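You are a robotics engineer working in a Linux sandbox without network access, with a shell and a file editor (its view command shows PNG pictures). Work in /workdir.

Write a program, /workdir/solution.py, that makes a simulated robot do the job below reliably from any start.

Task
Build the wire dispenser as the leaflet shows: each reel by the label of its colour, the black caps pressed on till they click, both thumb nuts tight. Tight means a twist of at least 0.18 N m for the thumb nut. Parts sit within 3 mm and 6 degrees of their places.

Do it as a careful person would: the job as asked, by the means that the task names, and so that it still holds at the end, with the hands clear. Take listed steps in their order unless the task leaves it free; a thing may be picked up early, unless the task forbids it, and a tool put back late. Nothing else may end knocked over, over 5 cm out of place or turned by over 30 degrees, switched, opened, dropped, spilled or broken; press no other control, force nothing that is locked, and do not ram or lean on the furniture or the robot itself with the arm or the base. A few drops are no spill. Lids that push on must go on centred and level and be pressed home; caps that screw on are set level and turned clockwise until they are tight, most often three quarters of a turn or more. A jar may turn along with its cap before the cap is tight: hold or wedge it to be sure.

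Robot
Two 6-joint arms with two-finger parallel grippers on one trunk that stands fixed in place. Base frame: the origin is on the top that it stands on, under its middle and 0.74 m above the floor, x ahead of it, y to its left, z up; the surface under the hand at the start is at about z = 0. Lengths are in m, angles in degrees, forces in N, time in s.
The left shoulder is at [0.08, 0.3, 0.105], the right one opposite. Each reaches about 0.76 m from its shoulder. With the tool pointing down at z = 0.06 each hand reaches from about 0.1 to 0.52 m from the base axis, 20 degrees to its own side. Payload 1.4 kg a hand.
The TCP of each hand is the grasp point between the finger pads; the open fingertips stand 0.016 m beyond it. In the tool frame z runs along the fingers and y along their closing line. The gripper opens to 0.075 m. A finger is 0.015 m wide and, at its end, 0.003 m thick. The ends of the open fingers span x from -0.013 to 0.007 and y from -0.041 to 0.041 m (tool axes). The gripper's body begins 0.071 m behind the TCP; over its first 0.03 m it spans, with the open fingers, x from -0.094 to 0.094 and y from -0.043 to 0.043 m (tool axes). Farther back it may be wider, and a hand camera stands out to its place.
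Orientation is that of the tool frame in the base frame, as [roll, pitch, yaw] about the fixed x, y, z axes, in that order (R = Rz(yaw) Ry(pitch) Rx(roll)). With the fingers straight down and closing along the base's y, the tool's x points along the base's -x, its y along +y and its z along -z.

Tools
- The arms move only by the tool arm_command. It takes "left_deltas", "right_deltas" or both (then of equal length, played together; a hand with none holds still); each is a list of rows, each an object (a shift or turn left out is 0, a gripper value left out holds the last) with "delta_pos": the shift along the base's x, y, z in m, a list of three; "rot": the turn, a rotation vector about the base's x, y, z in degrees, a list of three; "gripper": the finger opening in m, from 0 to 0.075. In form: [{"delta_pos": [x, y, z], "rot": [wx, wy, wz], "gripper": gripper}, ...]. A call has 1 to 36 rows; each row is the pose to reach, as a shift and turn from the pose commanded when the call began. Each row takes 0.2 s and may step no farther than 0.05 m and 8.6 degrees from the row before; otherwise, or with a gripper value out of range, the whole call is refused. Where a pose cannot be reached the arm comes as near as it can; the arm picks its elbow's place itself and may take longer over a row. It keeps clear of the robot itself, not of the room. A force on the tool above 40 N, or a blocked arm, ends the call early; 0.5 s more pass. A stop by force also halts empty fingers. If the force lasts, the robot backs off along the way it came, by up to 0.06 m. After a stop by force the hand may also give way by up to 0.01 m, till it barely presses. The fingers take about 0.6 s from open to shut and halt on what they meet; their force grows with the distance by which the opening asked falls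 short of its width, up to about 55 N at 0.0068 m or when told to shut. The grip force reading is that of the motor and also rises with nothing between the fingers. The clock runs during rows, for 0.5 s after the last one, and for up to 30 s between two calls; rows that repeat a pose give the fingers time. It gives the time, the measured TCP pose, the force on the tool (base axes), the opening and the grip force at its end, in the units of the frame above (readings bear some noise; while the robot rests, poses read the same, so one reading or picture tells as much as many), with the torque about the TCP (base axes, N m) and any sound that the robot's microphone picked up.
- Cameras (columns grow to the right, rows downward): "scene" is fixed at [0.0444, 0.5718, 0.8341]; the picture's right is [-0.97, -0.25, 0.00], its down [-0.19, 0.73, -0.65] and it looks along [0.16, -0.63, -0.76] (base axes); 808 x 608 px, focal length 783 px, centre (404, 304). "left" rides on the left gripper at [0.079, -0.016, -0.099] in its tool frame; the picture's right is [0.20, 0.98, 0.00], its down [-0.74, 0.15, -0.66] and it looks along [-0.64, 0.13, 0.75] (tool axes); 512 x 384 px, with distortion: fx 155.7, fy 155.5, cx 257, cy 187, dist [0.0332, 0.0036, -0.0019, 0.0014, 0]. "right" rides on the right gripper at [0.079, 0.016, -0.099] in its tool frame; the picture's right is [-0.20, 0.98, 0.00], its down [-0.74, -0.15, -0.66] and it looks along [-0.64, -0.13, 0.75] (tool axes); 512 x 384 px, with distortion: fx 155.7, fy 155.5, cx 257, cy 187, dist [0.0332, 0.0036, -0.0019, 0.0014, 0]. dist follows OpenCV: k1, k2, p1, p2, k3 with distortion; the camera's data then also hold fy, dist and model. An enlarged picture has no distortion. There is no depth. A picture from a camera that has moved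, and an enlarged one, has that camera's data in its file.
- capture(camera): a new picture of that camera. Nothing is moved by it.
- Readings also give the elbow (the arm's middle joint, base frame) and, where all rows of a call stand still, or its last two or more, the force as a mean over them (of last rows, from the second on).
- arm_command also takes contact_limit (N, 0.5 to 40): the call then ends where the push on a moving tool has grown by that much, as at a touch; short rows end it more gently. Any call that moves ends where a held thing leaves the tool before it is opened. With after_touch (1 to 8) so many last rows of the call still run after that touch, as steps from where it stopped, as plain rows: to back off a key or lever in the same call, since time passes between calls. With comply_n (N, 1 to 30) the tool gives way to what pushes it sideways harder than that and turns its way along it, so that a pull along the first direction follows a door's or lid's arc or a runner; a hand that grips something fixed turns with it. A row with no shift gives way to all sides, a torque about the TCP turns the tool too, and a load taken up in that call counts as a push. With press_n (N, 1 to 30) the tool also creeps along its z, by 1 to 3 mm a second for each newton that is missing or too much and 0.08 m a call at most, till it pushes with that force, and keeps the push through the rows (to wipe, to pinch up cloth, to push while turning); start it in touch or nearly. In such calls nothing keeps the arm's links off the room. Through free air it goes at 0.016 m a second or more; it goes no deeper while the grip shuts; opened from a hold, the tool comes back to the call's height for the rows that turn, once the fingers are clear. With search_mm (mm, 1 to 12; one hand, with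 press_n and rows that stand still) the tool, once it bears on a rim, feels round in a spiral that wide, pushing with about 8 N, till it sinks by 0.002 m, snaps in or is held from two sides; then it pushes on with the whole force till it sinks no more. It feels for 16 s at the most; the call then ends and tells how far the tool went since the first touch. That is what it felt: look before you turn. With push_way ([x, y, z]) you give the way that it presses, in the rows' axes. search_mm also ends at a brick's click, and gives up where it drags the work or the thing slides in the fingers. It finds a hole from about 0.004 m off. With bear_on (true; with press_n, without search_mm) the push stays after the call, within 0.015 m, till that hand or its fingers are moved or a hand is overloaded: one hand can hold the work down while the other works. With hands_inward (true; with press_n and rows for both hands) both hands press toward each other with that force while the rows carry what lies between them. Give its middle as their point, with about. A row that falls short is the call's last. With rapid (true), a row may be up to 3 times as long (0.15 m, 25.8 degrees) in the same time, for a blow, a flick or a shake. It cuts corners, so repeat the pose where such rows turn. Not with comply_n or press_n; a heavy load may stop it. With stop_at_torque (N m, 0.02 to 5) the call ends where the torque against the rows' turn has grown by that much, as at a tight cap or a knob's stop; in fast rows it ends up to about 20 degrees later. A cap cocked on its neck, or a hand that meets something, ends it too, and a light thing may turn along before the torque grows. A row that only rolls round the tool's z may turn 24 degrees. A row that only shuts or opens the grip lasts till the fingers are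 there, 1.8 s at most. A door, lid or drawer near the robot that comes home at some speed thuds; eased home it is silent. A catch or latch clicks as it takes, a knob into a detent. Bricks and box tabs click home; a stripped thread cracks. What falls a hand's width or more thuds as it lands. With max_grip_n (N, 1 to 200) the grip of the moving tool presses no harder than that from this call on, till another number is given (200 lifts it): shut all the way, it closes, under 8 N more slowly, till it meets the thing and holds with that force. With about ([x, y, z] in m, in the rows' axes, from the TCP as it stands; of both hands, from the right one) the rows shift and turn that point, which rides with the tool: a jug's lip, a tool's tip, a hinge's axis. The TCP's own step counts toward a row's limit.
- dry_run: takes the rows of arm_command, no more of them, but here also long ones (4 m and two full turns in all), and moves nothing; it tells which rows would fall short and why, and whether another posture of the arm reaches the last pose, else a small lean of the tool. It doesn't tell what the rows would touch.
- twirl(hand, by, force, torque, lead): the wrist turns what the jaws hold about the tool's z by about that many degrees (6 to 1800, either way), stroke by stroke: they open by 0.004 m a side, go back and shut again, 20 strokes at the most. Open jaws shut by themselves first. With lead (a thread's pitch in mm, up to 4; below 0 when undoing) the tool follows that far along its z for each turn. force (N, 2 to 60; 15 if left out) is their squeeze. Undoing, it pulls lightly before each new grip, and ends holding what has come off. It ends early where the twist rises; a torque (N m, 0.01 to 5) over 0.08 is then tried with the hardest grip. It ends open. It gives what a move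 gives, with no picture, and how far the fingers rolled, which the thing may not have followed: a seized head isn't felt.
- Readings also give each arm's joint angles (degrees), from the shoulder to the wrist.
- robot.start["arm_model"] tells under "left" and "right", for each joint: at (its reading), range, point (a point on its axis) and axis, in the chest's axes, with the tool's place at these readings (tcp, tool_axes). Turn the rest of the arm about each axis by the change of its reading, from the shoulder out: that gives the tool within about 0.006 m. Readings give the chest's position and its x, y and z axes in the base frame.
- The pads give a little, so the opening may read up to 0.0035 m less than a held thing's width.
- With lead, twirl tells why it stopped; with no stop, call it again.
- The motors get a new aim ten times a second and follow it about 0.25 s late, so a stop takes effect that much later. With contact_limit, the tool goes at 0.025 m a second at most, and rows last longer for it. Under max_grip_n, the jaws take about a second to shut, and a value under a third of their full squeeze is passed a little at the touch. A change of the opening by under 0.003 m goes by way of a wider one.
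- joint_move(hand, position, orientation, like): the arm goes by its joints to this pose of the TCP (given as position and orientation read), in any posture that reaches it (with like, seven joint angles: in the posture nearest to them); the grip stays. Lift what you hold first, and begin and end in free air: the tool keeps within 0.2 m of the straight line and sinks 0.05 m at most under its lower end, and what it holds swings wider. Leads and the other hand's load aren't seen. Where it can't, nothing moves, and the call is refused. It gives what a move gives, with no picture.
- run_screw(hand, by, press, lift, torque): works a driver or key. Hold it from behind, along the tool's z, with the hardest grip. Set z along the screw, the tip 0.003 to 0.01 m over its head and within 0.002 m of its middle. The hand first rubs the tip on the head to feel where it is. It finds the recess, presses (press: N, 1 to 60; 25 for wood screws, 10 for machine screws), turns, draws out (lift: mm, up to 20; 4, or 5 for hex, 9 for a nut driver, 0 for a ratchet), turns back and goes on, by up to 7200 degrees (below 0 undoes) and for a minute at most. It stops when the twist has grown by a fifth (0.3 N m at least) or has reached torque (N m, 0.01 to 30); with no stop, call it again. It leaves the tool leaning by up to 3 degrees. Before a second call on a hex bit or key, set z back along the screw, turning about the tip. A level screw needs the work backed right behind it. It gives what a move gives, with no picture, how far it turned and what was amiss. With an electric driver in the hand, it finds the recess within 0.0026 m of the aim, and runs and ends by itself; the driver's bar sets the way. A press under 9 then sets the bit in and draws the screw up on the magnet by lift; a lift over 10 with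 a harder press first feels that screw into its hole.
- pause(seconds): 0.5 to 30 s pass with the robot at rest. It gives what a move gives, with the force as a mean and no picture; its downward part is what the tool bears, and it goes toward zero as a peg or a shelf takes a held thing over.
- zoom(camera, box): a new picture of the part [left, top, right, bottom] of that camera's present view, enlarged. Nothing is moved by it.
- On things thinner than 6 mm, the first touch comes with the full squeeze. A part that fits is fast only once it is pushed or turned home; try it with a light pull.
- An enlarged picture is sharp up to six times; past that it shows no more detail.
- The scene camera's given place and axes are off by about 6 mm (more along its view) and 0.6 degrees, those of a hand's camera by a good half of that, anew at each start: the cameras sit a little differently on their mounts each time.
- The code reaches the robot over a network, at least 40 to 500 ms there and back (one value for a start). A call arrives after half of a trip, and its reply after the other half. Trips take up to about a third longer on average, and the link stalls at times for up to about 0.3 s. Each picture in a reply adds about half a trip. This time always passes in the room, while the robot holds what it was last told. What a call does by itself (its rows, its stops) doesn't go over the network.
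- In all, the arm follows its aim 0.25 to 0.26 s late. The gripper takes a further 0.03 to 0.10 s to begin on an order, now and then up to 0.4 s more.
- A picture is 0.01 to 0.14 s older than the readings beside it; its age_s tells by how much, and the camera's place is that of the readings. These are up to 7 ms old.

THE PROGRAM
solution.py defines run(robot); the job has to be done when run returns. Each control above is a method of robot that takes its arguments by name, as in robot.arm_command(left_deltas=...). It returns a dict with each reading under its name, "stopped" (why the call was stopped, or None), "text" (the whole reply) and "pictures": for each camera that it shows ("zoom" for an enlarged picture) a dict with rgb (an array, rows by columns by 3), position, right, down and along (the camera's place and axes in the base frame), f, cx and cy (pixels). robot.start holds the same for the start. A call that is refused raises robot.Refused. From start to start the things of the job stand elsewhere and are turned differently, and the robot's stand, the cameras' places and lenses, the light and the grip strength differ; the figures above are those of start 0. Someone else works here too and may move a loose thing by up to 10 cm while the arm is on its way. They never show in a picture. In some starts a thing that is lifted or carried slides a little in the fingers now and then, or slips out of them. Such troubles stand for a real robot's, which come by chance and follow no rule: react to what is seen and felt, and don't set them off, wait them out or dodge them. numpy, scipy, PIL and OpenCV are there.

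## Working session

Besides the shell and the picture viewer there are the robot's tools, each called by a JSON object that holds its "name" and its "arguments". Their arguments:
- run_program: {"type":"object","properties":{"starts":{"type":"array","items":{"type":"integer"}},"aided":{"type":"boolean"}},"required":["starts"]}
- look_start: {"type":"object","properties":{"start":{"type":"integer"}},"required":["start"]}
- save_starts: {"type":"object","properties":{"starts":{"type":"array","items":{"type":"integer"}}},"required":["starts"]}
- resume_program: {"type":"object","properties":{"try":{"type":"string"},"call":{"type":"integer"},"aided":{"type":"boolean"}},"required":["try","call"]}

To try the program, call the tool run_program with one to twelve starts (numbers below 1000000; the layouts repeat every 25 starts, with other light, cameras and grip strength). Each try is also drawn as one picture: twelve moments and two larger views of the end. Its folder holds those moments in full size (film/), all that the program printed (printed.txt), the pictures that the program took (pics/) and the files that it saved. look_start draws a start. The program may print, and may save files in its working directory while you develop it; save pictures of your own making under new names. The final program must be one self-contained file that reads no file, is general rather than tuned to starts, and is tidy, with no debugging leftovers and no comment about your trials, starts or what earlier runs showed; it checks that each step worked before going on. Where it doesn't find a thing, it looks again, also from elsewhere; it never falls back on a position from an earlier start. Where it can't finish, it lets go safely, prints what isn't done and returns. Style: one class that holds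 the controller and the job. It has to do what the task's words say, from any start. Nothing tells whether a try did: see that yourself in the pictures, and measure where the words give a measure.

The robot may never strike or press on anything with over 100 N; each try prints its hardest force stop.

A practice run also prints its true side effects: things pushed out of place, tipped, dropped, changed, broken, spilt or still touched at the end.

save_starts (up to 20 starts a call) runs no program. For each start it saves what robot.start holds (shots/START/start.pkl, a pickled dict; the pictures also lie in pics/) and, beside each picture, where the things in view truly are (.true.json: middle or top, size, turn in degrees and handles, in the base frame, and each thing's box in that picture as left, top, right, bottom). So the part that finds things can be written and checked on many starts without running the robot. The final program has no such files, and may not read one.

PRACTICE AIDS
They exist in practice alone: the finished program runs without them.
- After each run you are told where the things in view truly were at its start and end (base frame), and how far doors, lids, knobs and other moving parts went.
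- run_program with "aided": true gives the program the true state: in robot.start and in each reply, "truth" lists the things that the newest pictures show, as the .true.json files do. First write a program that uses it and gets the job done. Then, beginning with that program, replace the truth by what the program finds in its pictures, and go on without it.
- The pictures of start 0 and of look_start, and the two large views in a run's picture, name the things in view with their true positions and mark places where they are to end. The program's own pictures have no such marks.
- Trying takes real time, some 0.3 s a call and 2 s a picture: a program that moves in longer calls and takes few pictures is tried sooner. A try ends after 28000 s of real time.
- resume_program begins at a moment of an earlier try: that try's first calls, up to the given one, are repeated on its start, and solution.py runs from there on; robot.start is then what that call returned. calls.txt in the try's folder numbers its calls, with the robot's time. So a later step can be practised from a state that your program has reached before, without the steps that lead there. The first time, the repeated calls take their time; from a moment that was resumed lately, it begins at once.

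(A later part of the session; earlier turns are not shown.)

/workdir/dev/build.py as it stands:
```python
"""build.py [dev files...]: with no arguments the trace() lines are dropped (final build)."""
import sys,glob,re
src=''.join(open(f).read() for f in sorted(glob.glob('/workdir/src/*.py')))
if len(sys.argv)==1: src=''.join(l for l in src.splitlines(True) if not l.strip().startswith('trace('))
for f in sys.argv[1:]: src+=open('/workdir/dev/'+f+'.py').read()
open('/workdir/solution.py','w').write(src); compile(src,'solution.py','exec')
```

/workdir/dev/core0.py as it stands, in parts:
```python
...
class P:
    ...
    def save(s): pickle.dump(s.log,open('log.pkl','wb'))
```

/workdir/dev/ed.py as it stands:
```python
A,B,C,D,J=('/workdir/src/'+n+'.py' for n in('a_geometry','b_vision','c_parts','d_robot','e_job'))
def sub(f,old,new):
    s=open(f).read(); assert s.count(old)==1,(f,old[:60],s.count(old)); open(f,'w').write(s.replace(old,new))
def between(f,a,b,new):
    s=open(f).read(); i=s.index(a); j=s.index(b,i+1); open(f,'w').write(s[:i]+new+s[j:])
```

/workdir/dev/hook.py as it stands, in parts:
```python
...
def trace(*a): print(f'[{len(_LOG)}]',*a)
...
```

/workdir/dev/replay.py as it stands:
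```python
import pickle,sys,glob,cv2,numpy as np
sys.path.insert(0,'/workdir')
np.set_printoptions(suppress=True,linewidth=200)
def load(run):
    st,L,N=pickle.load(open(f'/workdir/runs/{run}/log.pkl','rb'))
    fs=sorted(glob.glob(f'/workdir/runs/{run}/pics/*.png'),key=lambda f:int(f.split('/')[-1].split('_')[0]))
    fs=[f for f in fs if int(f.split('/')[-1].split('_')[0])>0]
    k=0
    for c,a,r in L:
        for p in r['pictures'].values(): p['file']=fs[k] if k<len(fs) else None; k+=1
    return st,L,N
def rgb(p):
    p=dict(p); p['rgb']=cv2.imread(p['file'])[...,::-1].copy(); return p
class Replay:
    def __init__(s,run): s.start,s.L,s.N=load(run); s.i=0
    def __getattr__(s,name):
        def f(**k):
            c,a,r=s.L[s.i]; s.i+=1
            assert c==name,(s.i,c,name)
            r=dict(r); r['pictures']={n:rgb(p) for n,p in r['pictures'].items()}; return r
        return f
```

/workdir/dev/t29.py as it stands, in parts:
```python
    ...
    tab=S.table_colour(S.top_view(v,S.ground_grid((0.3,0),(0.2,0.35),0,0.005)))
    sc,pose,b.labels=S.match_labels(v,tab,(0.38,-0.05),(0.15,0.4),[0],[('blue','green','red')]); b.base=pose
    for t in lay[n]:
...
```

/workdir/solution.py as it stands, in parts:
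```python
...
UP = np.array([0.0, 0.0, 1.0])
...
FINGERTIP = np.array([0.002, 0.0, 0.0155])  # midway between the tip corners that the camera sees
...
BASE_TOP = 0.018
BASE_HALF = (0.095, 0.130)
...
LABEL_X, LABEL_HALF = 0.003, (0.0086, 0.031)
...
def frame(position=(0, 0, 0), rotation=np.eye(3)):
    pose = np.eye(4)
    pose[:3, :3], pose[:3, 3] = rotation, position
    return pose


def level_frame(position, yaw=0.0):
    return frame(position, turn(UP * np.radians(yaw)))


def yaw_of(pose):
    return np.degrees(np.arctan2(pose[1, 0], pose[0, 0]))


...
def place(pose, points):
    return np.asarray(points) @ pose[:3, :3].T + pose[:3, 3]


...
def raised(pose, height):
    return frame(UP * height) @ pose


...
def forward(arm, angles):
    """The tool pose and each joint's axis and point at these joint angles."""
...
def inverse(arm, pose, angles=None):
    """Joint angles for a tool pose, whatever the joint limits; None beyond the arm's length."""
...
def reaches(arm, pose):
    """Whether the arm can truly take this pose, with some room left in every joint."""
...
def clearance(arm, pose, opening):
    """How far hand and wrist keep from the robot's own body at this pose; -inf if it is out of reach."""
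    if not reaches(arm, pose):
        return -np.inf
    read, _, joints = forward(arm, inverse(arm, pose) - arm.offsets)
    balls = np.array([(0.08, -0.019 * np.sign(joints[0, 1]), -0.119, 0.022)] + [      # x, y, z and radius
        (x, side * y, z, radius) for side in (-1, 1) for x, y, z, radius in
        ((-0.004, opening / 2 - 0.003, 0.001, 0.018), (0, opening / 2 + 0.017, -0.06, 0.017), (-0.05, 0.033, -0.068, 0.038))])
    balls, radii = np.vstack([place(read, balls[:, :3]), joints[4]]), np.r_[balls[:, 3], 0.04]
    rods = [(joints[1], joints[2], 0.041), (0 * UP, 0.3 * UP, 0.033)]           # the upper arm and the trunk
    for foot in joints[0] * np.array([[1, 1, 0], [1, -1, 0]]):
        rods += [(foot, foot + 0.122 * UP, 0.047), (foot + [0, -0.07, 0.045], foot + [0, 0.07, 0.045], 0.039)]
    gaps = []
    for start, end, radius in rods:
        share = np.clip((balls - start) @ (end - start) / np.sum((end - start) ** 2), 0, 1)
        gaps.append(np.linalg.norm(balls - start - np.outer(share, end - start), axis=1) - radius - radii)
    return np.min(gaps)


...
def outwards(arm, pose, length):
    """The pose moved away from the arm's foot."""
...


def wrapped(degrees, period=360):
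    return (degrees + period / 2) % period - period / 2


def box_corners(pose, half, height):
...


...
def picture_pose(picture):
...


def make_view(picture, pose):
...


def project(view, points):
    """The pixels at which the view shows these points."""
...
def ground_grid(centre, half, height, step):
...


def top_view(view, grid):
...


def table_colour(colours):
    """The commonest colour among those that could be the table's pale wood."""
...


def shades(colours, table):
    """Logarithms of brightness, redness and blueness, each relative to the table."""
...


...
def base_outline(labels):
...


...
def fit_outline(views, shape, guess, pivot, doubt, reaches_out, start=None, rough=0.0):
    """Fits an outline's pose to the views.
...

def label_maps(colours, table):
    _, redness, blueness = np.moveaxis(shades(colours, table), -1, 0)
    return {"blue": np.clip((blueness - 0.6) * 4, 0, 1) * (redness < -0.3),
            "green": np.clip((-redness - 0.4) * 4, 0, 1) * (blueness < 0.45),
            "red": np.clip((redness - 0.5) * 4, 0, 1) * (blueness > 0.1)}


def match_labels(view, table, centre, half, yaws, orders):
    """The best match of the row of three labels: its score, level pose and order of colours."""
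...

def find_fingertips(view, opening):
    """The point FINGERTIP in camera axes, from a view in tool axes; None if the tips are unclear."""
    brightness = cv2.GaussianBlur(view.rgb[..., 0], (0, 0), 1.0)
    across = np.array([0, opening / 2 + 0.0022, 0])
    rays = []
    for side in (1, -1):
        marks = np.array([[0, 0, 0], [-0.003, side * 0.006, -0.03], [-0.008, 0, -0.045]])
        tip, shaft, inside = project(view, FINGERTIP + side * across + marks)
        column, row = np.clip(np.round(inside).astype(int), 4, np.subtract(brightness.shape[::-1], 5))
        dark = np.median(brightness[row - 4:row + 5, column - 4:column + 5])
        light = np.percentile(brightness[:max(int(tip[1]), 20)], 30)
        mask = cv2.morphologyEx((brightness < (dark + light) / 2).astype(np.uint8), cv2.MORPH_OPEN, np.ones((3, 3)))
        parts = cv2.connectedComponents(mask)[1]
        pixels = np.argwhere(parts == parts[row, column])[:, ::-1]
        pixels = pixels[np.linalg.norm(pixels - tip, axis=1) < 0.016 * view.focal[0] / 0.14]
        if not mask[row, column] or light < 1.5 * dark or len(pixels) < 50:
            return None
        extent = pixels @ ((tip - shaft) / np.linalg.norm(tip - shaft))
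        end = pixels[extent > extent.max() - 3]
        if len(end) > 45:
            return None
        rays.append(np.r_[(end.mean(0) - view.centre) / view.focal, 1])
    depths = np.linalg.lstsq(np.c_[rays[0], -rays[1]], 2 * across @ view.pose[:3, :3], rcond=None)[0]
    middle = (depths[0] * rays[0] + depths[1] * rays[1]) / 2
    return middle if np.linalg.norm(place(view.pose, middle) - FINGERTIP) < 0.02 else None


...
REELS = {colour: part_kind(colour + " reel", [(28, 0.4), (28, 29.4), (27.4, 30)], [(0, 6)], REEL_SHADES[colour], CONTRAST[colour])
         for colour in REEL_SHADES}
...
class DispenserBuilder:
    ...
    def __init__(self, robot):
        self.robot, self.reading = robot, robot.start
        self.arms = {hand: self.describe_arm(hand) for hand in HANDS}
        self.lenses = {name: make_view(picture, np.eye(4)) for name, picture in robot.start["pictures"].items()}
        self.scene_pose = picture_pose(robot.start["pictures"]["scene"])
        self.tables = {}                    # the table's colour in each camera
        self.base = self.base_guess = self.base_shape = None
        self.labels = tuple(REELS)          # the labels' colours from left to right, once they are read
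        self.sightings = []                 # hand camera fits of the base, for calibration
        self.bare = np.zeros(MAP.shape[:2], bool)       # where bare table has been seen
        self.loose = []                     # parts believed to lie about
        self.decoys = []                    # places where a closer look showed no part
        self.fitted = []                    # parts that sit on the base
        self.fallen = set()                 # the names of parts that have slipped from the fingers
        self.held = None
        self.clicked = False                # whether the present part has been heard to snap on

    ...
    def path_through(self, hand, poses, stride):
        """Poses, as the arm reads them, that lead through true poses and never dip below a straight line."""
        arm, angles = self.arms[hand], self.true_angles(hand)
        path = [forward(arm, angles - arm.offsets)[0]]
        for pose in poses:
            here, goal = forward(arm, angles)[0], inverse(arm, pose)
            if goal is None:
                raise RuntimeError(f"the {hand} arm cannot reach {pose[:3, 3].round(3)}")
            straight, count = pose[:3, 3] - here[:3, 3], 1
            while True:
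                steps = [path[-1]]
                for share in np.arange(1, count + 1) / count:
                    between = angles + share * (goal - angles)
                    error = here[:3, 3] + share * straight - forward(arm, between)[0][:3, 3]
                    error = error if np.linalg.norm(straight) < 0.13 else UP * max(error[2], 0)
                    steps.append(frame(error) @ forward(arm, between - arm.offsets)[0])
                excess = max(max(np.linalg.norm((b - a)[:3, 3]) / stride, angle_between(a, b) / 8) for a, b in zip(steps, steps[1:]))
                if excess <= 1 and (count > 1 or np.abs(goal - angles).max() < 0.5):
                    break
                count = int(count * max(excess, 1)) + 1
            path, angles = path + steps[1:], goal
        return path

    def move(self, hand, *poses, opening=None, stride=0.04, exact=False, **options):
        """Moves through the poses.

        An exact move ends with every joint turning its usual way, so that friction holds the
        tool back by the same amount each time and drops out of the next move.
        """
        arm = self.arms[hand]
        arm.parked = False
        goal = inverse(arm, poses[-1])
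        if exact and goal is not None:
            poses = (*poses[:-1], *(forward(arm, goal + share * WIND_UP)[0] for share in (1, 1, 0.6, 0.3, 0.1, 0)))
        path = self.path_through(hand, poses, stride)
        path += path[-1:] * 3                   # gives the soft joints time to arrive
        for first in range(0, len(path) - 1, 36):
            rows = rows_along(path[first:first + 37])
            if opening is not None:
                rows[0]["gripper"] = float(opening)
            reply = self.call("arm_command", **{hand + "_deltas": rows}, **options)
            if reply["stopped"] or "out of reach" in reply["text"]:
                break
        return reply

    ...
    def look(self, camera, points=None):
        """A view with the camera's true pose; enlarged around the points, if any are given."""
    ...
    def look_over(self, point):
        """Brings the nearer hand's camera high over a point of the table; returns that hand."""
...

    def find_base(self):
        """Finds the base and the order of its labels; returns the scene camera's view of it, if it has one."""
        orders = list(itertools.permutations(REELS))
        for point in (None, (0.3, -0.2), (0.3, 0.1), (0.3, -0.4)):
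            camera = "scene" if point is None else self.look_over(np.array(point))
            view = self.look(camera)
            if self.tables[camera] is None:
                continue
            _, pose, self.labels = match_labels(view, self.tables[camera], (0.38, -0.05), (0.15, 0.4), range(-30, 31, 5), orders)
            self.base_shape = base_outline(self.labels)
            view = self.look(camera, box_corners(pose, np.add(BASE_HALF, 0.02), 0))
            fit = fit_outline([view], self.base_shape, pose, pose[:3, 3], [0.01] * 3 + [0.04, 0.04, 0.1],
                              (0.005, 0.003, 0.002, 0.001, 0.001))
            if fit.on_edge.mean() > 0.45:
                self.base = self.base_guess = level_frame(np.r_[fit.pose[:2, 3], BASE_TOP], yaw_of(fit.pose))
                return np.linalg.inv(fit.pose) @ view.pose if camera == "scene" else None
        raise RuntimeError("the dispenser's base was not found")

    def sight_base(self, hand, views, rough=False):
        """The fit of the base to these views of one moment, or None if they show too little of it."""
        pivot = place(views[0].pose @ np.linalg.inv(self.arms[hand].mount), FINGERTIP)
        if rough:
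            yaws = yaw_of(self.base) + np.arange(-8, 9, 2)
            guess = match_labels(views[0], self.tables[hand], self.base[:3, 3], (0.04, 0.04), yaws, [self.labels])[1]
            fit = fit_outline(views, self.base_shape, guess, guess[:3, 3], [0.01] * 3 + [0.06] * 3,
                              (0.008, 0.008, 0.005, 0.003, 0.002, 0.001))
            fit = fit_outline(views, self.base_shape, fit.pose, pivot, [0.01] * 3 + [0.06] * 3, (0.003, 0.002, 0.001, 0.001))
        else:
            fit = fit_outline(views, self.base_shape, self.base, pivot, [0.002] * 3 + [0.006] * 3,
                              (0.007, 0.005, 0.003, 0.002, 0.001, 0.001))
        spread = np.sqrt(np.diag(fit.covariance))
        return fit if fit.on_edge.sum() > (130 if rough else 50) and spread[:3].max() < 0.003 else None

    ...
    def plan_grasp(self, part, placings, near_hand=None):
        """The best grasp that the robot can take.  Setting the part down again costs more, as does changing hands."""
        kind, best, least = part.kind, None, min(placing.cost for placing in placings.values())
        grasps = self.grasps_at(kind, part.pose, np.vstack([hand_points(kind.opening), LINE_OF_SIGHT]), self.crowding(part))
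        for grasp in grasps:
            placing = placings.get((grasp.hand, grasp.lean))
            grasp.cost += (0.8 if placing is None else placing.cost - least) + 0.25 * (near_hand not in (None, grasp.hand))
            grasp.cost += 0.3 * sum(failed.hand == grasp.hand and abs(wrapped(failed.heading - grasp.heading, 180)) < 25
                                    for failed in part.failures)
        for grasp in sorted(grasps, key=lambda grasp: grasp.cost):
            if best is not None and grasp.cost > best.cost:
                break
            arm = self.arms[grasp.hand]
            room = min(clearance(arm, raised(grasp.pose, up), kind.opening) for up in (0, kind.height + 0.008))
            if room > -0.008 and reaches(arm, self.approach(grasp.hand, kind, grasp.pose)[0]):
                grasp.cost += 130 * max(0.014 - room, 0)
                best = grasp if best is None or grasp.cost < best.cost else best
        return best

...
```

```bash
cd /workdir/dev; cat > t78.py <<'E'
from replay import *
import solution as S,os,itertools,time
Y={0:-.08,1:.02,2:-.28,3:-.18,4:-.18,5:-.18,6:-.03,7:-.18,8:-.08,9:-.18,10:-.08,11:-.08,12:-.03,13:.02,14:-.13,15:-.28,16:-.18,17:-.18,18:-.18,19:-.08,20:-.08,21:.02,22:-.08,23:.02,24:-.28}
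orders=list(itertools.permutations(S.REELS))
for n in sorted(map(int,os.listdir('../shots'))):
    st=pickle.load(open(f'../shots/{n}/start.pkl','rb')); p=st['pictures']['scene']
    v=S.make_view(p,S.picture_pose(p))
    tab=S.table_colour(S.top_view(v,S.ground_grid((0.3,0),(0.2,0.35),0,0.005)))
    sc,pose,lab=S.match_labels(v,tab,(0.38,-0.05),(0.15,0.4),range(-30,31,5),orders)
    s2,p2,_=S.match_labels(v,tab,(0.375,Y[n%25]),(0.03,0.04),[0],[('blue','green','red')])
    sh=S.shades(S.top_view(v,S.ground_grid(p2[:3,3],(.085,.12),.018,.004)),tab).reshape(-1,3)
    px=np.linalg.norm(np.diff(S.project(v,S.place(p2,[(0,0,0),(.017,0,0)])),axis=0))
    print(n,round(p['f']),round(px,1),round(sc,2),round(s2,2),'OK ' if np.linalg.norm(pose[:2,3]-p2[:2,3])<.01 else 'BAD',p2[:2,3].round(2),np.percentile(sh,[20,50,80],axis=0).T.round(2).tolist(),flush=True)
E
python3 t78.py
```

```text
0 783 11.8 0.42 0.4 BAD [ 0.38 -0.08] [[-0.68, -0.51, -0.37], [-0.17, 0.14, 0.19], [-0.03, 0.05, 0.43]]
1 835 6.8 0.17 0.17 BAD [0.37 0.01] [[-0.85, -0.63, -0.31], [-0.18, -0.16, 0.17], [0.0, 0.46, 0.49]]
2 750 10.3 0.4 0.42 OK  [ 0.38 -0.28] [[-0.6, -0.49, -0.39], [0.1, 0.14, 0.16], [0.02, 0.07, 0.14]]
3 792 9.2 0.27 0.26 OK  [ 0.39 -0.2 ] [[-0.71, -0.62, -0.47], [0.15, 0.19, 0.22], [-0.07, -0.02, 0.04]]
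4 835 9.0 0.26 0.22 BAD [ 0.38 -0.18] [[-0.63, -0.55, -0.44], [0.1, 0.13, 0.17], [0.02, 0.09, 0.15]]
5 706 9.8 0.67 0.65 OK  [ 0.39 -0.17] [[-0.65, -0.57, -0.44], [0.12, 0.16, 0.18], [-0.01, 0.05, 0.1]]
6 657 9.4 0.43 0.41 OK  [ 0.38 -0.03] [[-0.61, -0.52, -0.41], [0.13, 0.16, 0.19], [0.0, 0.06, 0.11]]
7 639 9.7 0.42 0.41 OK  [ 0.38 -0.17] [[-0.63, -0.55, -0.42], [0.11, 0.14, 0.16], [0.03, 0.08, 0.14]]
8 835 11.5 0.71 0.73 OK  [ 0.38 -0.09] [[-0.57, -0.48, -0.37], [0.12, 0.16, 0.18], [-0.03, 0.02, 0.09]]
9 710 10.6 0.68 0.63 OK  [ 0.37 -0.16] [[-0.72, -0.62, -0.46], [0.13, 0.17, 0.2], [-0.06, -0.01, 0.04]]
10 835 8.9 0.27 0.27 OK  [ 0.38 -0.08] [[-0.56, -0.47, -0.36], [0.12, 0.16, 0.18], [-0.01, 0.04, 0.09]]
11 798 11.7 0.53 0.53 OK  [ 0.38 -0.08] [[-0.6, -0.5, -0.39], [0.12, 0.16, 0.19], [-0.02, 0.03, 0.1]]
12 727 10.7 0.66 0.71 OK  [ 0.39 -0.04] [[-0.62, -0.53, -0.42], [0.13, 0.16, 0.18], [-0.02, 0.04, 0.09]]
13 646 9.7 0.7 0.65 OK  [0.36 0.03] [[-0.49, -0.4, -0.3], [0.11, 0.14, 0.17], [0.01, 0.07, 0.14]]
14 824 10.7 0.41 0.41 OK  [ 0.38 -0.11] [[-0.64, -0.55, -0.43], [0.13, 0.16, 0.19], [-0.02, 0.03, 0.07]]
15 754 9.7 0.69 0.72 OK  [ 0.38 -0.29] [[-0.62, -0.5, -0.41], [0.12, 0.16, 0.18], [0.0, 0.06, 0.12]]
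16 761 11.1 0.44 0.44 OK  [ 0.38 -0.19] [[-0.58, -0.48, 0.17], [-0.16, 0.12, 0.16], [0.02, 0.11, 0.43]]
17 798 9.8 0.28 0.26 OK  [ 0.38 -0.18] [[-0.73, -0.64, -0.49], [0.13, 0.18, 0.21], [-0.06, -0.01, 0.07]]
18 835 9.9 0.42 0.43 OK  [ 0.39 -0.18] [[-0.66, -0.55, -0.41], [0.11, 0.16, 0.19], [-0.07, 0.0, 0.11]]
19 622 9.0 0.33 0.3 OK  [ 0.38 -0.08] [[-0.61, -0.52, -0.4], [0.13, 0.16, 0.19], [-0.02, 0.04, 0.09]]
20 601 8.7 0.59 0.59 OK  [ 0.38 -0.08] [[-0.61, -0.52, -0.4], [0.13, 0.17, 0.19], [-0.02, 0.03, 0.08]]
21 835 12.4 0.74 0.72 OK  [0.39 0.03] [[-0.56, -0.46, -0.36], [0.12, 0.15, 0.18], [-0.01, 0.04, 0.11]]
22 768 11.4 0.45 0.46 OK  [ 0.39 -0.08] [[-0.51, -0.43, -0.33], [0.11, 0.15, 0.17], [0.01, 0.07, 0.14]]
23 728 10.9 0.67 0.68 OK  [0.38 0.02] [[-0.54, -0.44, -0.34], [0.11, 0.15, 0.17], [0.0, 0.06, 0.12]]
24 688 9.0 0.57 0.54 OK  [ 0.39 -0.27] [[-0.66, -0.55, -0.45], [0.12, 0.16, 0.18], [-0.01, 0.04, 0.1]]
100 785 8.6 0.5 0.47 OK  [ 0.39 -0.08] [[-0.57, -0.48, -0.36], [0.13, 0.16, 0.19], [-0.02, 0.03, 0.09]]
101 741 9.9 0.46 0.49 OK  [0.39 0.02] [[-0.59, -0.49, -0.39], [0.12, 0.16, 0.18], [-0.01, 0.04, 0.1]]
102 716 10.1 0.5 0.51 OK  [ 0.36 -0.28] [[-0.67, -0.55, -0.45], [0.12, 0.15, 0.17], [0.03, 0.08, 0.15]]
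103 792 10.0 0.3 0.29 OK  [ 0.37 -0.17] [[-0.66, -0.56, -0.41], [0.13, 0.17, 0.2], [-0.04, 0.01, 0.07]]
104 698 10.0 0.4 0.41 OK  [ 0.37 -0.17] [[-0.62, -0.54, -0.42], [0.11, 0.15, 0.17], [0.01, 0.06, 0.13]]
105 764 10.8 0.51 0.51 OK  [ 0.37 -0.2 ] [[-0.61, -0.52, -0.42], [0.11, 0.15, 0.17], [0.01, 0.06, 0.11]]
106 835 9.5 0.17 0.15 OK  [ 0.36 -0.03] [[-0.58, -0.46, -0.25], [-0.18, 0.15, 0.19], [-0.03, 0.04, 0.46]]
107 656 9.8 0.65 0.67 OK  [ 0.38 -0.17] [[-0.65, -0.57, -0.45], [0.12, 0.15, 0.17], [0.01, 0.07, 0.12]]
108 835 12.1 0.56 0.56 OK  [ 0.38 -0.07] [[-0.58, -0.49, -0.38], [0.13, 0.16, 0.19], [0.01, 0.06, 0.13]]
109 699 10.4 0.62 0.58 OK  [ 0.38 -0.17] [[-0.74, -0.65, -0.5], [0.14, 0.18, 0.2], [-0.06, -0.01, 0.04]]
110 835 6.9 0.27 0.05 BAD [ 0.37 -0.11] [[-0.49, -0.2, 0.53], [-0.17, -0.0, 0.17], [0.01, 0.33, 0.44]]
111 835 12.2 0.72 0.71 OK  [ 0.37 -0.08] [[-0.59, -0.49, -0.39], [0.13, 0.17, 0.19], [-0.04, 0.01, 0.07]]
112 640 9.6 0.42 0.44 OK  [ 0.38 -0.04] [[-0.51, -0.43, -0.32], [0.1, 0.14, 0.17], [-0.0, 0.06, 0.13]]
113 727 10.3 0.67 0.62 OK  [0.37 0.02] [[-0.42, -0.34, -0.25], [0.07, 0.09, 0.12], [0.09, 0.15, 0.2]]
114 835 10.8 0.66 0.69 OK  [ 0.38 -0.13] [[-0.67, -0.56, -0.45], [0.14, 0.19, 0.22], [-0.07, -0.02, 0.04]]
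115 684 9.1 0.62 0.63 OK  [ 0.38 -0.27] [[-0.65, -0.54, -0.44], [0.12, 0.15, 0.18], [0.02, 0.07, 0.14]]
116 828 11.1 0.47 0.44 OK  [ 0.36 -0.18] [[-0.67, -0.58, -0.43], [0.13, 0.16, 0.19], [-0.02, 0.03, 0.09]]
117 794 9.9 0.2 0.21 OK  [ 0.38 -0.17] [[-0.64, -0.53, -0.39], [0.06, 0.11, 0.15], [0.03, 0.08, 0.19]]
118 785 9.7 0.61 0.64 OK  [ 0.39 -0.18] [[-0.64, -0.54, -0.4], [0.11, 0.15, 0.18], [-0.04, 0.03, 0.11]]
119 688 10.0 0.52 0.52 OK  [ 0.38 -0.07] [[-0.55, -0.46, -0.35], [0.13, 0.16, 0.18], [0.0, 0.06, 0.12]]
222 319 5.6 0.23 0.02 BAD [ 0.37 -0.09] [[-0.49, -0.41, -0.3], [0.09, 0.12, 0.16], [0.03, 0.09, 0.18]]
227 735 9.9 0.49 0.48 OK  [ 0.38 -0.27] [[-0.68, -0.56, -0.45], [0.13, 0.16, 0.19], [-0.02, 0.03, 0.09]]
300 810 11.2 0.48 0.5 OK  [ 0.39 -0.07] [[-0.59, -0.47, -0.36], [0.03, 0.15, 0.19], [-0.05, 0.02, 0.18]]
301 744 10.3 0.64 0.63 OK  [0.38 0.03] [[-0.56, -0.47, -0.36], [0.12, 0.15, 0.17], [0.01, 0.07, 0.14]]
302 687 9.5 0.69 0.64 OK  [ 0.36 -0.28] [[-0.66, -0.55, -0.45], [0.12, 0.15, 0.17], [0.01, 0.06, 0.13]]
303 826 8.9 0.2 0.21 OK  [ 0.38 -0.18] [[-0.73, -0.64, -0.49], [0.13, 0.18, 0.21], [-0.07, -0.02, 0.04]]
304 835 9.1 0.5 0.53 OK  [ 0.38 -0.15] [[-0.68, -0.59, -0.47], [0.13, 0.16, 0.18], [-0.0, 0.05, 0.09]]
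305 707 9.8 0.34 0.32 OK  [ 0.37 -0.18] [[-0.62, -0.54, -0.41], [0.12, 0.15, 0.18], [-0.0, 0.05, 0.11]]
306 766 11.2 0.64 0.64 OK  [ 0.37 -0.04] [[-0.6, -0.51, -0.39], [0.14, 0.17, 0.19], [-0.01, 0.04, 0.1]]
307 663 9.9 0.43 0.41 OK  [ 0.38 -0.18] [[-0.63, -0.55, -0.42], [0.12, 0.15, 0.17], [0.01, 0.06, 0.12]]
308 835 11.2 0.44 0.47 OK  [ 0.37 -0.09] [[-0.6, -0.51, -0.39], [0.13, 0.17, 0.19], [-0.03, 0.02, 0.08]]
309 743 11.4 0.18 0.06 BAD [ 0.36 -0.19] [[-0.83, -0.54, -0.3], [-0.17, -0.1, 0.19], [-0.1, 0.29, 0.38]]
310 735 10.3 0.73 0.71 OK  [ 0.37 -0.06] [[-0.61, -0.52, -0.4], [0.13, 0.17, 0.19], [-0.02, 0.03, 0.09]]
311 750 11.1 0.76 0.72 OK  [ 0.37 -0.08] [[-0.57, -0.48, -0.37], [0.13, 0.16, 0.18], [0.0, 0.06, 0.12]]
312 628 9.4 0.56 0.57 OK  [ 0.37 -0.03] [[-0.57, -0.48, -0.37], [0.12, 0.15, 0.17], [0.01, 0.06, 0.11]]
313 706 9.9 0.73 0.73 OK  [0.39 0.02] [[-0.59, -0.5, -0.39], [0.13, 0.16, 0.19], [-0.02, 0.03, 0.09]]
314 790 10.6 0.4 0.39 OK  [ 0.39 -0.12] [[-0.63, -0.53, -0.42], [0.13, 0.16, 0.18], [-0.0, 0.05, 0.1]]
315 772 10.4 0.48 0.48 OK  [ 0.37 -0.27] [[-0.65, -0.55, -0.44], [0.12, 0.15, 0.17], [0.01, 0.07, 0.13]]
316 760 11.4 0.37 0.34 OK  [ 0.37 -0.17] [[-0.65, -0.55, -0.4], [0.13, 0.18, 0.21], [-0.07, -0.02, 0.03]]
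317 835 8.3 0.61 0.56 OK  [ 0.38 -0.17] [[-0.65, -0.54, -0.4], [0.11, 0.15, 0.19], [-0.05, 0.02, 0.11]]
```

{"name": "save_starts", "arguments": {"starts": [247,272,297,322,347,372,397,422,90001,90002,90003,90004,90005,90006,90007,90008,90009,90010,90011,90012]}}

```text
shots/247: start.pkl, pics/000_scene.true.json, pics/000_right.true.json, pics/000_left.true.json
shots/272: start.pkl, pics/000_scene.true.json, pics/000_right.true.json, pics/000_left.true.json
shots/297: start.pkl, pics/000_scene.true.json, pics/000_right.true.json, pics/000_left.true.json
shots/322: start.pkl, pics/000_scene.true.json, pics/000_right.true.json, pics/000_left.true.json
shots/347: start.pkl, pics/000_scene.true.json, pics/000_right.true.json, pics/000_left.true.json
shots/372: start.pkl, pics/000_scene.true.json, pics/000_right.true.json, pics/000_left.true.json
shots/397: start.pkl, pics/000_scene.true.json, pics/000_right.true.json, pics/000_left.true.json
shots/422: start.pkl, pics/000_scene.true.json, pics/000_right.true.json, pics/000_left.true.json
shots/90001: start.pkl, pics/000_scene.true.json, pics/000_right.true.json, pics/000_left.true.json
shots/90002: start.pkl, pics/000_scene.true.json, pics/000_right.true.json, pics/000_left.true.json
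shots/90003: start.pkl, pics/000_scene.true.json, pics/000_right.true.json, pics/000_left.true.json
shots/90004: start.pkl, pics/000_scene.true.json, pics/000_right.true.json, pics/000_left.true.json
shots/90005: start.pkl, pics/000_scene.true.json, pics/000_right.true.json, pics/000_left.true.json
shots/90006: start.pkl, pics/000_scene.true.json, pics/000_right.true.json, pics/000_left.true.json
shots/90007: start.pkl, pics/000_scene.true.json, pics/000_right.true.json, pics/000_left.true.json
shots/90008: start.pkl, pics/000_scene.true.json, pics/000_right.true.json, pics/000_left.true.json
shots/90009: start.pkl, pics/000_scene.true.json, pics/000_right.true.json, pics/000_left.true.json
shots/90010: start.pkl, pics/000_scene.true.json, pics/000_right.true.json, pics/000_left.true.json
shots/90011: start.pkl, pics/000_scene.true.json, pics/000_right.true.json, pics/000_left.true.json
shots/90012: start.pkl, pics/000_scene.true.json, pics/000_right.true.json, pics/000_left.true.json
```

{"name": "save_starts", "arguments": {"starts": [700013,700014,700015,700016,700017,700018,700019,700020,700021,700022,700023,700024,700025,700026,700027,700028,700029,700030,700031,700032]}}

```text
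shots/700013: start.pkl, pics/000_scene.true.json, pics/000_right.true.json, pics/000_left.true.json
shots/700014: start.pkl, pics/000_scene.true.json, pics/000_right.true.json, pics/000_left.true.json
shots/700015: start.pkl, pics/000_scene.true.json, pics/000_right.true.json, pics/000_left.true.json
shots/700016: start.pkl, pics/000_scene.true.json, pics/000_right.true.json, pics/000_left.true.json
shots/700017: start.pkl, pics/000_scene.true.json, pics/000_right.true.json, pics/000_left.true.json
shots/700018: start.pkl, pics/000_scene.true.json, pics/000_right.true.json, pics/000_left.true.json
shots/700019: start.pkl, pics/000_scene.true.json, pics/000_right.true.json, pics/000_left.true.json
shots/700020: start.pkl, pics/000_scene.true.json, pics/000_right.true.json, pics/000_left.true.json
shots/700021: start.pkl, pics/000_scene.true.json, pics/000_right.true.json, pics/000_left.true.json
shots/700022: start.pkl, pics/000_scene.true.json, pics/000_right.true.json, pics/000_left.true.json
shots/700023: start.pkl, pics/000_scene.true.json, pics/000_right.true.json, pics/000_left.true.json
shots/700024: start.pkl, pics/000_scene.true.json, pics/000_right.true.json, pics/000_left.true.json
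shots/700025: start.pkl, pics/000_scene.true.json, pics/000_right.true.json, pics/000_left.true.json
shots/700026: start.pkl, pics/000_scene.true.json, pics/000_right.true.json, pics/000_left.true.json
shots/700027: start.pkl, pics/000_scene.true.json, pics/000_right.true.json, pics/000_left.true.json
shots/700028: start.pkl, pics/000_scene.true.json, pics/000_right.true.json, pics/000_left.true.json
shots/700029: start.pkl, pics/000_scene.true.json, pics/000_right.true.json, pics/000_left.true.json
shots/700030: start.pkl, pics/000_scene.true.json, pics/000_right.true.json, pics/000_left.true.json
shots/700031: start.pkl, pics/000_scene.true.json, pics/000_right.true.json, pics/000_left.true.json
shots/700032: start.pkl, pics/000_scene.true.json, pics/000_right.true.json, pics/000_left.true.json
```

```bash
cd /workdir; python3 - <<'E'
import json,os,numpy as np
out=[]
for n in sorted(map(int,os.listdir('shots'))):
    j=json.load(open(f'shots/{n}/pics/000_scene.json')); h=json.load(open(f'shots/{n}/pics/000_left.json'))
    out.append((n,*j['position'],j['f'],h['f']))
o=np.array(out); print(len(o),o[:,1:].min(0),o[:,1:].max(0)); print(o[o[:,4]<590]); 
print(np.round(o[-40:,1:5],2).tolist())
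E
```

```text
105 [ -0.6577  -1.1572   0.3906 318.7    155.7   ] [1.2100e-01 8.7870e-01 1.4873e+00 8.3520e+02 1.5570e+02]
[[ 2.220e+02 -8.240e-02 -1.250e-02  6.337e-01  3.187e+02  1.557e+02]]
[[0.05, -0.12, 1.19, 771.8], [0.08, 0.54, 0.8, 760.2], [-0.31, 0.63, 1.1, 835.2], [0.04, 0.04, 1.07, 784.1], [0.06, 0.11, 1.06, 771.4], [0.05, 0.05, 1.07, 778.5], [-0.39, 0.68, 0.94, 835.2], [0.11, -0.05, 1.09, 691.2], [-0.1, 0.03, 1.12, 835.2], [0.07, -0.39, 1.15, 787.7], [-0.04, 0.14, 1.13, 633.3], [0.01, -0.01, 1.09, 676.3], [-0.51, 0.88, 0.39, 835.2], [0.0, 0.05, 1.05, 720.6], [-0.15, 0.41, 0.77, 687.7], [0.01, 0.06, 1.09, 721.0], [-0.31, -0.89, 0.98, 835.2], [-0.09, -0.09, 1.09, 835.2], [0.06, 0.19, 1.05, 817.5], [0.07, 0.1, 1.05, 654.4], [0.01, -0.03, 1.06, 712.5], [-0.04, 0.19, 1.09, 828.0], [-0.06, 0.05, 1.15, 723.6], [0.07, -0.37, 1.07, 774.0], [-0.1, -0.44, 1.41, 835.2], [0.03, -0.47, 1.09, 733.3], [0.03, 0.15, 1.1, 617.7], [-0.05, 0.03, 1.04, 724.4], [0.06, 0.05, 1.04, 835.2], [0.1, 0.13, 1.07, 768.1], [-0.28, 0.61, 1.16, 835.2], [-0.49, 0.49, 1.14, 835.2], [-0.09, 0.57, 0.78, 808.4], [-0.05, 0.14, 1.13, 715.7], [0.05, -0.09, 1.16, 742.8], [-0.16, -0.06, 1.49, 835.2], [-0.05, 0.08, 1.06, 645.3], [0.03, 0.16, 1.05, 661.9], [0.06, 0.08, 1.06, 639.3], [0.03, 0.07, 1.04, 657.3]]
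```

```bash
cd /workdir; python3 - <<'E'
import json,os,numpy as np
from PIL import Image
out=[]
for n in sorted(map(int,os.listdir('shots'))):
    j=json.load(open(f'shots/{n}/pics/000_scene.json')); p=np.array(j['position']); d=p-[.38,-.1,0]
    out.append((round(np.degrees(np.arcsin(d[2]/np.linalg.norm(d)))),n,p.round(2).tolist()))
out.sort(); print(out[:16])
W=Image.new('RGB',(1280,960))
for i,(_,n,_) in enumerate(out[:4]): W.paste(Image.open(f'shots/{n}/pics/000_scene.png').resize((640,480)),((i%2)*640,(i//2)*480))
W.save('pics/t.png')
E
```

```text
[(16, 90005, [-0.51, 0.88, 0.39]), (25, 110, [-0.66, -0.89, 0.6]), (37, 303, [-0.38, 0.48, 0.72]), (40, 118, [-0.2, 0.57, 0.74]), (41, 18, [-0.27, 0.51, 0.77]), (41, 397, [-0.39, 0.68, 0.94]), (43, 1, [-0.42, -1.16, 1.25]), (43, 17, [-0.25, 0.45, 0.77]), (43, 300, [-0.1, 0.57, 0.78]), (43, 90009, [-0.31, -0.89, 0.98]), (44, 309, [0.12, 0.59, 0.72]), (44, 700025, [-0.09, 0.57, 0.78]), (45, 3, [-0.26, 0.46, 0.85]), (46, 90007, [-0.15, 0.41, 0.77]), (47, 103, [-0.14, 0.52, 0.87]), (47, 117, [-0.22, 0.4, 0.84])]
```

View /workdir/pics/t.png

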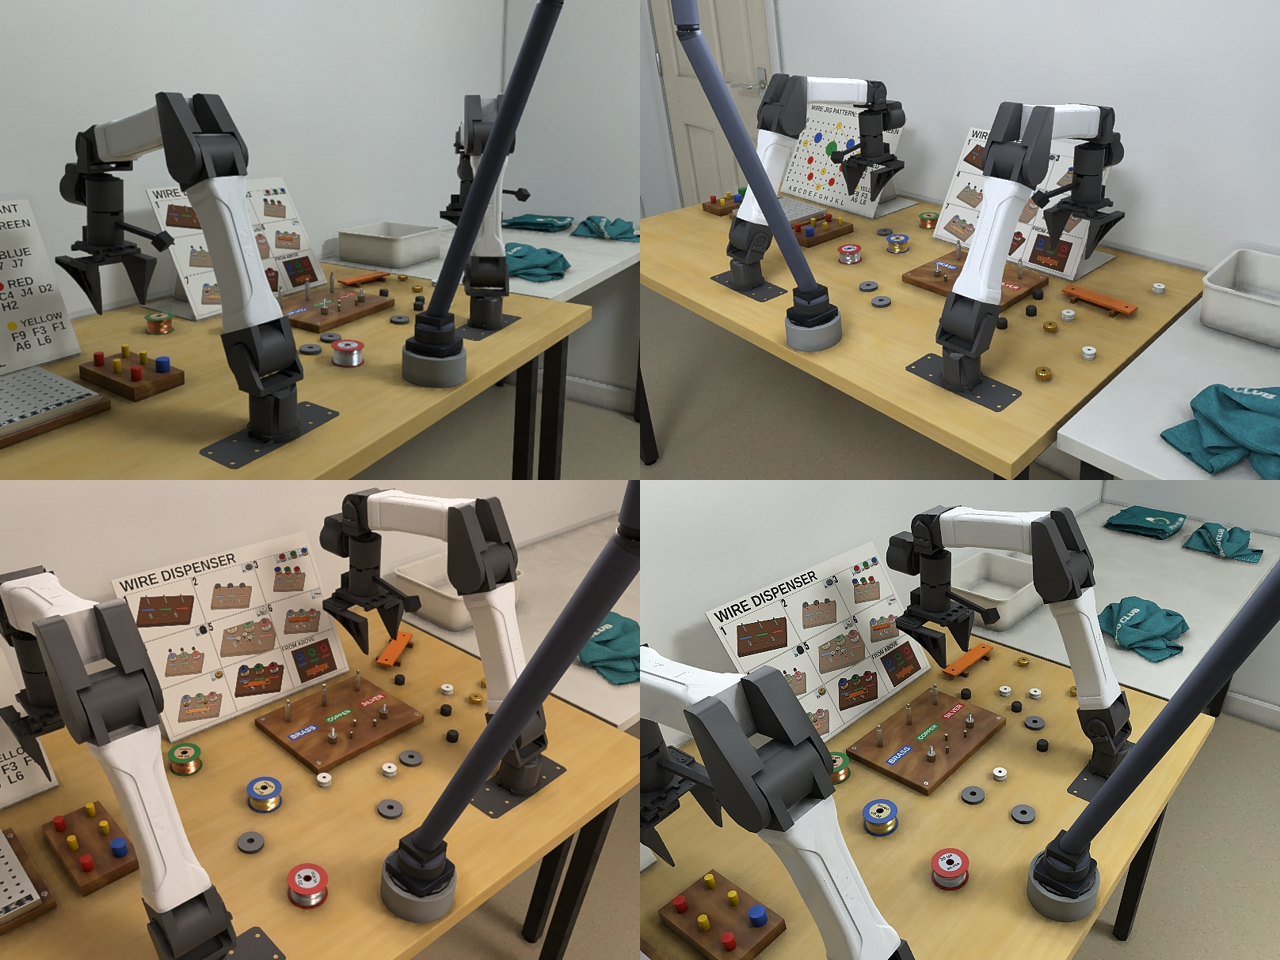

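```bash
cd /workdir; PYTHONPATH=dev python3 - <<'E'
from ed import *
between(B,"def label_maps(","def find_fingertips(",'''def base_maps(colours, table):
    """Where the colours are those of each label, and of the base's dark wood."""
    brightness, redness, blueness = np.moveaxis(shades(colours, table), -1, 0)
    return {"blue": np.clip((blueness - 0.6) * 4, 0, 1) * (redness < -0.3),
            "green": np.clip((-redness - 0.4) * 4, 0, 1) * (blueness < 0.45),
            "red": np.clip((redness - 0.5) * 4, 0, 1) * (blueness > 0.1),
            "wood": np.clip((redness - 0.04) * 20, 0, 1) * (redness < 0.45) * (brightness < -0.2)}


def stencil(middle, half, yaw, step):
    """A mask that answers to a rectangle on the base, and against what reaches beyond it."""
    corners = box_corners(level_frame((0, 0, 0), yaw) @ frame((*middle, 0)), half, 0)
    mask = np.zeros((171, 171), np.float32)
    cv2.fillConvexPoly(mask, cv2.convexHull(np.round(corners[:, 1::-1] / step + 85).astype(np.int32)), 1)
    return (1.7 * mask - 0.7 * cv2.dilate(mask, np.ones((9, 9)))) / mask.sum()


def match_base(view, table, centre, half, yaws, orders):
    """The level pose at which the base's wood and labels match best, and the order of the labels' colours."""
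    step, best = 0.002, (-np.inf, None, None)
    grid = ground_grid(centre, np.add(half, 85 * step), BASE_TOP, step)
    maps = {name: cv2.dilate(m.astype(np.float32), np.ones((2, 2))) for name, m in base_maps(top_view(view, grid), table).items()}
    for yaw in yaws:
        wood = cv2.matchTemplate(maps["wood"], stencil((0, 0), BASE_HALF, yaw, step), cv2.TM_CCORR)
        labels = {(slot, colour): cv2.matchTemplate(maps[colour], stencil((LABEL_X, y), LABEL_HALF, yaw, step), cv2.TM_CCORR)
                  for slot, (_, y) in enumerate(SPINDLES) for colour in {order[slot] for order in orders}}
        for order in orders:
            _, score, _, (column, row) = cv2.minMaxLoc(2 * wood + sum(labels[key] for key in enumerate(order)))
            if score > best[0]:
                best = (score, level_frame(grid[row + 85, column + 85], yaw), order)
    return best[1:]


def locate_base(views, table, near, orders):
    """The fit of the base where its pose is known only to some centimetres; the fit's labels tell their order."""
    guess, labels = match_base(views[0], table, near[:3, 3], (0.04, 0.04), yaw_of(near) + np.arange(-10, 11, 2), orders)
    fit = fit_outline(views, base_outline(labels), guess, guess[:3, 3], [0.01] * 3 + [0.06] * 3,
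                      (0.008, 0.008, 0.005, 0.003, 0.002, 0.001, 0.001))
    fit.labels = labels
    return fit


''')
between(D,"    def find_base(self):","        spread = np.sqrt(",'''    def base_views(self):
        """Ever more views in which to look for the base, each with its camera."""
        yield "scene", self.look("scene")
        for y in (-0.2, 0.0, -0.4, 0.2):
            yield "scene", self.look("scene", box_corners(frame((0.38, y, 0)), (0.15, 0.22), 0))
        for x, y in itertools.product((0.38, 0.28), (-0.15, 0.1, -0.35)):
            hand = self.look_over(np.array((x, y)))
            yield hand, self.look(hand)

    def find_base(self):
        """Finds the base and the order of its labels; returns the scene camera's view of it, if it has one."""
        orders = list(itertools.permutations(REELS))
        for camera, wide in self.base_views():
            if self.tables[camera] is None:
                continue
            near, _ = match_base(wide, self.tables[camera], (0.38, -0.05), (0.15, 0.4), range(-30, 31, 5), orders)
            view = self.look(camera, box_corners(near, np.add(BASE_HALF, 0.02), 0))
            fit = locate_base([view], self.tables[camera], near, orders)
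            trace("base", camera, fit.labels, fit.on_edge.sum(), round(fit.on_edge.mean(), 2), fit.pose[:3, 3], yaw_of(fit.pose))
            if fit.on_edge.mean() > 0.45:
                self.labels = fit.labels
                self.base = self.base_guess = level_frame(np.r_[fit.pose[:2, 3], BASE_TOP], yaw_of(fit.pose))
                return np.linalg.inv(fit.pose) @ view.pose if camera == "scene" else None
        raise RuntimeError("the dispenser's base was not found")

    def sight_base(self, hand, views, rough=False):
        """The fit of the base to these views of one moment, or None if they show too little of it."""
        shape, pivot = base_outline(self.labels), place(views[0].pose @ np.linalg.inv(self.arms[hand].mount), FINGERTIP)
        if rough:
            guess = locate_base(views, self.tables[hand], self.base, [self.labels]).pose
            fit = fit_outline(views, shape, guess, pivot, [0.01] * 3 + [0.06] * 3, (0.003, 0.002, 0.001, 0.001))
        else:
            fit = fit_outline(views, shape, self.base, pivot, [0.002] * 3 + [0.006] * 3, (0.007, 0.005, 0.003, 0.002, 0.001, 0.001))
''')
sub(D,"self.base = self.base_guess = self.base_shape = None","self.base = self.base_guess = None")
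sub(A,"(0 * UP, 0.3 * UP, 0.033)","(0 * UP, 0.6 * UP, 0.033)")
sub(A,'''def wrapped(degrees''','''def nearest_angles(arm, pose):
    """Joint angles for the pose, drawn in as far as the arm's length demands."""
    for length in np.arange(0, 0.1, 0.001):
        angles = inverse(arm, outwards(arm, pose, -length))
        if angles is not None:
            return angles
    raise RuntimeError(f"{pose[:3, 3].round(3)} is out of reach")


def wrapped(degrees''')
sub(D,'''            here, goal = forward(arm, angles)[0], inverse(arm, pose)
            if goal is None:
                raise RuntimeError(f"the {hand} arm cannot reach {pose[:3, 3].round(3)}")
            straight, count = pose[:3, 3] - here[:3, 3], 1
''','''            here, goal = forward(arm, angles)[0], nearest_angles(arm, pose)
            straight, count = (forward(arm, goal)[0] - here)[:3, 3], 1
''')
sub(D,'''        goal = inverse(arm, poses[-1])
        if exact and goal is not None:
''','''        if exact:
            goal = nearest_angles(arm, poses[-1])
''')
sub(J,'''                grasp.cost += 130 * max(0.014 - room, 0)
''','''                stretched = not reaches(arm, outwards(arm, raised(grasp.pose, kind.height), 0.008))
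                grasp.cost += 130 * max(0.014 - room, 0) + 0.4 * stretched
''')
E
grep -n "base_shape\|match_labels\|label_maps" src/*.py; python3 dev/build.py hook; cd dev; sed -i 's/sc,pose,b.labels=S.match_labels(/sc=0; pose,b.labels=S.match_base(/' t29.py
cat > t79.py <<'E'
from replay import *
import solution as S,os,itertools,time
Y={0:-.08,1:.02,2:-.28,3:-.18,4:-.18,5:-.18,6:-.03,7:-.18,8:-.08,9:-.18,10:-.08,11:-.08,12:-.03,13:.02,14:-.13,15:-.28,16:-.18,17:-.18,18:-.18,19:-.08,20:-.08,21:.02,22:-.08,23:.02,24:-.28}
orders=list(itertools.permutations(S.REELS)); ok=0; t0=time.time()
for n in sorted(map(int,os.listdir('../shots'))):
    st=pickle.load(open(f'../shots/{n}/start.pkl','rb')); p=st['pictures']['scene']
    v=S.make_view(p,S.picture_pose(p))
    tab=S.table_colour(S.top_view(v,S.ground_grid((0.3,0),(0.2,0.35),0,0.005)))
    pose,lab=S.match_base(v,tab,(0.38,-0.05),(0.15,0.4),range(-30,31,5),orders)
    e=pose[:2,3]-(.375,Y[n%25])
    if np.abs(e).max()>.035 or abs(S.yaw_of(pose))>6 or lab!=('blue','green','red'): print(n,e.round(3),round(S.yaw_of(pose)),lab,flush=True)
    else: ok+=1
print(ok,time.time()-t0)
E
python3 t79.py
```

```text
0 [ 0.005 -0.084] 0 ('green', 'red', 'blue')
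110 [-0.107  0.41 ] -30 ('blue', 'green', 'red')
309 [-0.013 -0.098] 0 ('blue', 'red', 'green')
90005 [-0.063  0.04 ] 0 ('blue', 'green', 'red')
101 37.855087757110596
```

```bash
cd /workdir/dev; cat > pj.py <<'E'
from replay import *
import json
def pics(run):
    return sorted(glob.glob(f'/workdir/runs/{run}/pics/*.png'),key=lambda f:int(f.split('/')[-1].split('_')[0]))
def pic(f):
    p=json.load(open(f[:-3]+'json')); p['rgb']=cv2.imread(f)[...,::-1].copy(); return p
E
cat > t80.py <<'E'
from pj import *
import solution as S,itertools
orders=list(itertools.permutations(S.REELS))
V=lambda f:(lambda p:S.make_view(p,S.picture_pose(p)))(pic(f))
for n in range(221,233):
    fs=pics(f'023_start{n}')[3:]
    pairs=[(a,b) for a,b in zip(fs,fs[1:]) if 'zoom' not in a and 'zoom' in b][:9]
    out=[]; tabs={}
    for a,b in pairs[:1]+pairs[1::2]:
        w,z=V(a),V(b); cam=a.split('_')[-1][:-4]
        tab=tabs.setdefault(cam,S.table_colour(S.top_view(w,S.ground_grid((0.3,w.pose[1,3]*(cam!='scene')),(0.2,0.35),0,0.005))))
        near,lab=S.match_base(w,tab,(0.38,-0.05),(0.15,0.4),range(-30,31,5),orders)
        fit=S.locate_base([z],tab,near,orders)
        wrong=S.fit_outline([z],S.base_outline(('green','red','blue')),fit.pose@S.frame((0,-.085,0)),fit.pose[:3,3],[.01]*3+[.06]*3,(.005,.003,.002,.001,.001))
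        out.append(f'{cam[0]} {near[0,3]:.2f},{near[1,3]:.2f} {"".join(l[0] for l in fit.labels)} {fit.on_edge.mean():.2f}/{fit.on_edge[-112:].mean():.2f} w{wrong.on_edge.mean():.2f}/{wrong.on_edge[-112:].mean():.2f}')
    print(n,' | '.join(out),flush=True)
E
python3 t80.py
```

```text
221 s 0.38,0.04 bgr 0.99/0.96 w0.41/0.04 | r 0.38,0.02 bgr 0.91/0.93 w0.40/0.01 | r 0.38,0.02 bgr 0.85/0.62 w0.39/0.00 | r 0.37,0.02 bgr 0.78/0.59 w0.40/0.04 | r 0.38,0.02 bgr 0.89/0.89 w0.42/0.05
222 s 0.37,-0.08 bgr 0.00/0.00 w0.00/0.00 | r 0.37,-0.08 bgr 0.51/0.50 w0.11/0.00 | r 0.38,-0.28 rbg 0.14/0.05 w0.02/0.05
223 s 0.37,0.02 bgr 0.92/0.80 w0.39/0.00 | r 0.38,0.02 bgr 0.84/0.85 w0.39/0.00 | r 0.37,0.02 bgr 0.88/0.70 w0.39/0.00 | r 0.37,0.02 bgr 0.68/0.36 w0.35/0.00 | r 0.37,0.03 bgr 0.87/0.85 w0.38/0.03
224 s 0.36,-0.28 bgr 0.99/0.96 w0.39/0.00 | r 0.37,-0.28 bgr 0.81/0.67 w0.40/0.04 | r 0.38,-0.28 bgr 0.84/0.91 w0.43/0.09 | r 0.37,-0.28 bgr 0.73/0.68 w0.32/0.01 | r 0.36,-0.28 bgr 0.92/0.93 w0.38/0.00
225 s 0.38,-0.07 bgr 1.00/0.99 w0.39/0.00 | r 0.38,-0.08 bgr 0.81/0.87 w0.40/0.00 | r 0.38,-0.07 bgr 0.94/0.85 w0.39/0.00 | r 0.38,-0.08 bgr 0.65/0.56 w0.35/0.00 | r 0.37,-0.07 bgr 0.89/0.84 w0.39/0.00
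226 s 0.38,0.03 bgr 1.00/0.99 w0.39/0.00 | r 0.38,0.03 bgr 0.88/0.84 w0.41/0.04 | r 0.38,0.03 bgr 0.86/0.66 w0.39/0.00 | r 0.38,0.03 bgr 0.73/0.46 w0.38/0.00 | r 0.39,0.04 bgr 0.95/0.98 w0.39/0.00
227 s 0.38,-0.27 bgr 0.99/0.97 w0.40/0.02 | r 0.38,-0.27 bgr 0.84/0.67 w0.39/0.01 | r 0.38,-0.28 bgr 0.85/0.81 w0.40/0.02 | r 0.38,-0.27 bgr 0.77/0.66 w0.35/0.00 | r 0.38,-0.27 bgr 0.93/0.82 w0.41/0.04
228 s 0.38,-0.17 bgr 0.99/0.97 w0.39/0.00 | r 0.37,-0.17 bgr 0.88/0.87 w0.39/0.00 | r 0.37,-0.17 bgr 0.87/0.77 w0.39/0.00 | r 0.37,-0.17 bgr 0.74/0.71 w0.36/0.00 | r 0.37,-0.17 bgr 0.89/0.78 w0.39/0.00
229 s 0.36,-0.17 bgr 0.99/0.98 w0.39/0.00 | r 0.38,-0.17 bgr 0.78/0.68 w0.40/0.00 | r 0.38,-0.17 bgr 0.91/0.80 w0.41/0.03 | r 0.37,-0.17 bgr 0.66/0.60 w0.36/0.00 | r 0.38,-0.16 bgr 0.85/0.72 w0.40/0.01
230 s 0.39,-0.18 bgr 0.96/0.89 w0.41/0.04 | r 0.39,-0.17 bgr 0.79/0.71 w0.42/0.05 | r 0.39,-0.17 bgr 0.74/0.79 w0.39/0.00 | r 0.39,-0.17 bgr 0.73/0.71 w0.39/0.00 | r 0.39,-0.16 bgr 0.89/0.72 w0.42/0.04
231 s 0.38,-0.04 bgr 0.99/0.97 w0.39/0.00 | r 0.37,-0.03 bgr 0.79/0.85 w0.39/0.00 | r 0.38,-0.03 bgr 0.84/0.62 w0.39/0.00 | r 0.37,-0.03 bgr 0.67/0.47 w0.37/0.00 | r 0.37,-0.02 bgr 0.91/0.87 w0.40/0.05
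232 s 0.37,-0.17 bgr 0.99/0.97 w0.39/0.00 | r 0.37,-0.18 bgr 0.88/0.81 w0.39/0.00 | r 0.37,-0.19 bgr 0.92/0.79 w0.41/0.03 | r 0.37,-0.18 bgr 0.65/0.60 w0.33/0.00 | r 0.38,-0.18 bgr 0.84/0.71 w0.41/0.02
```

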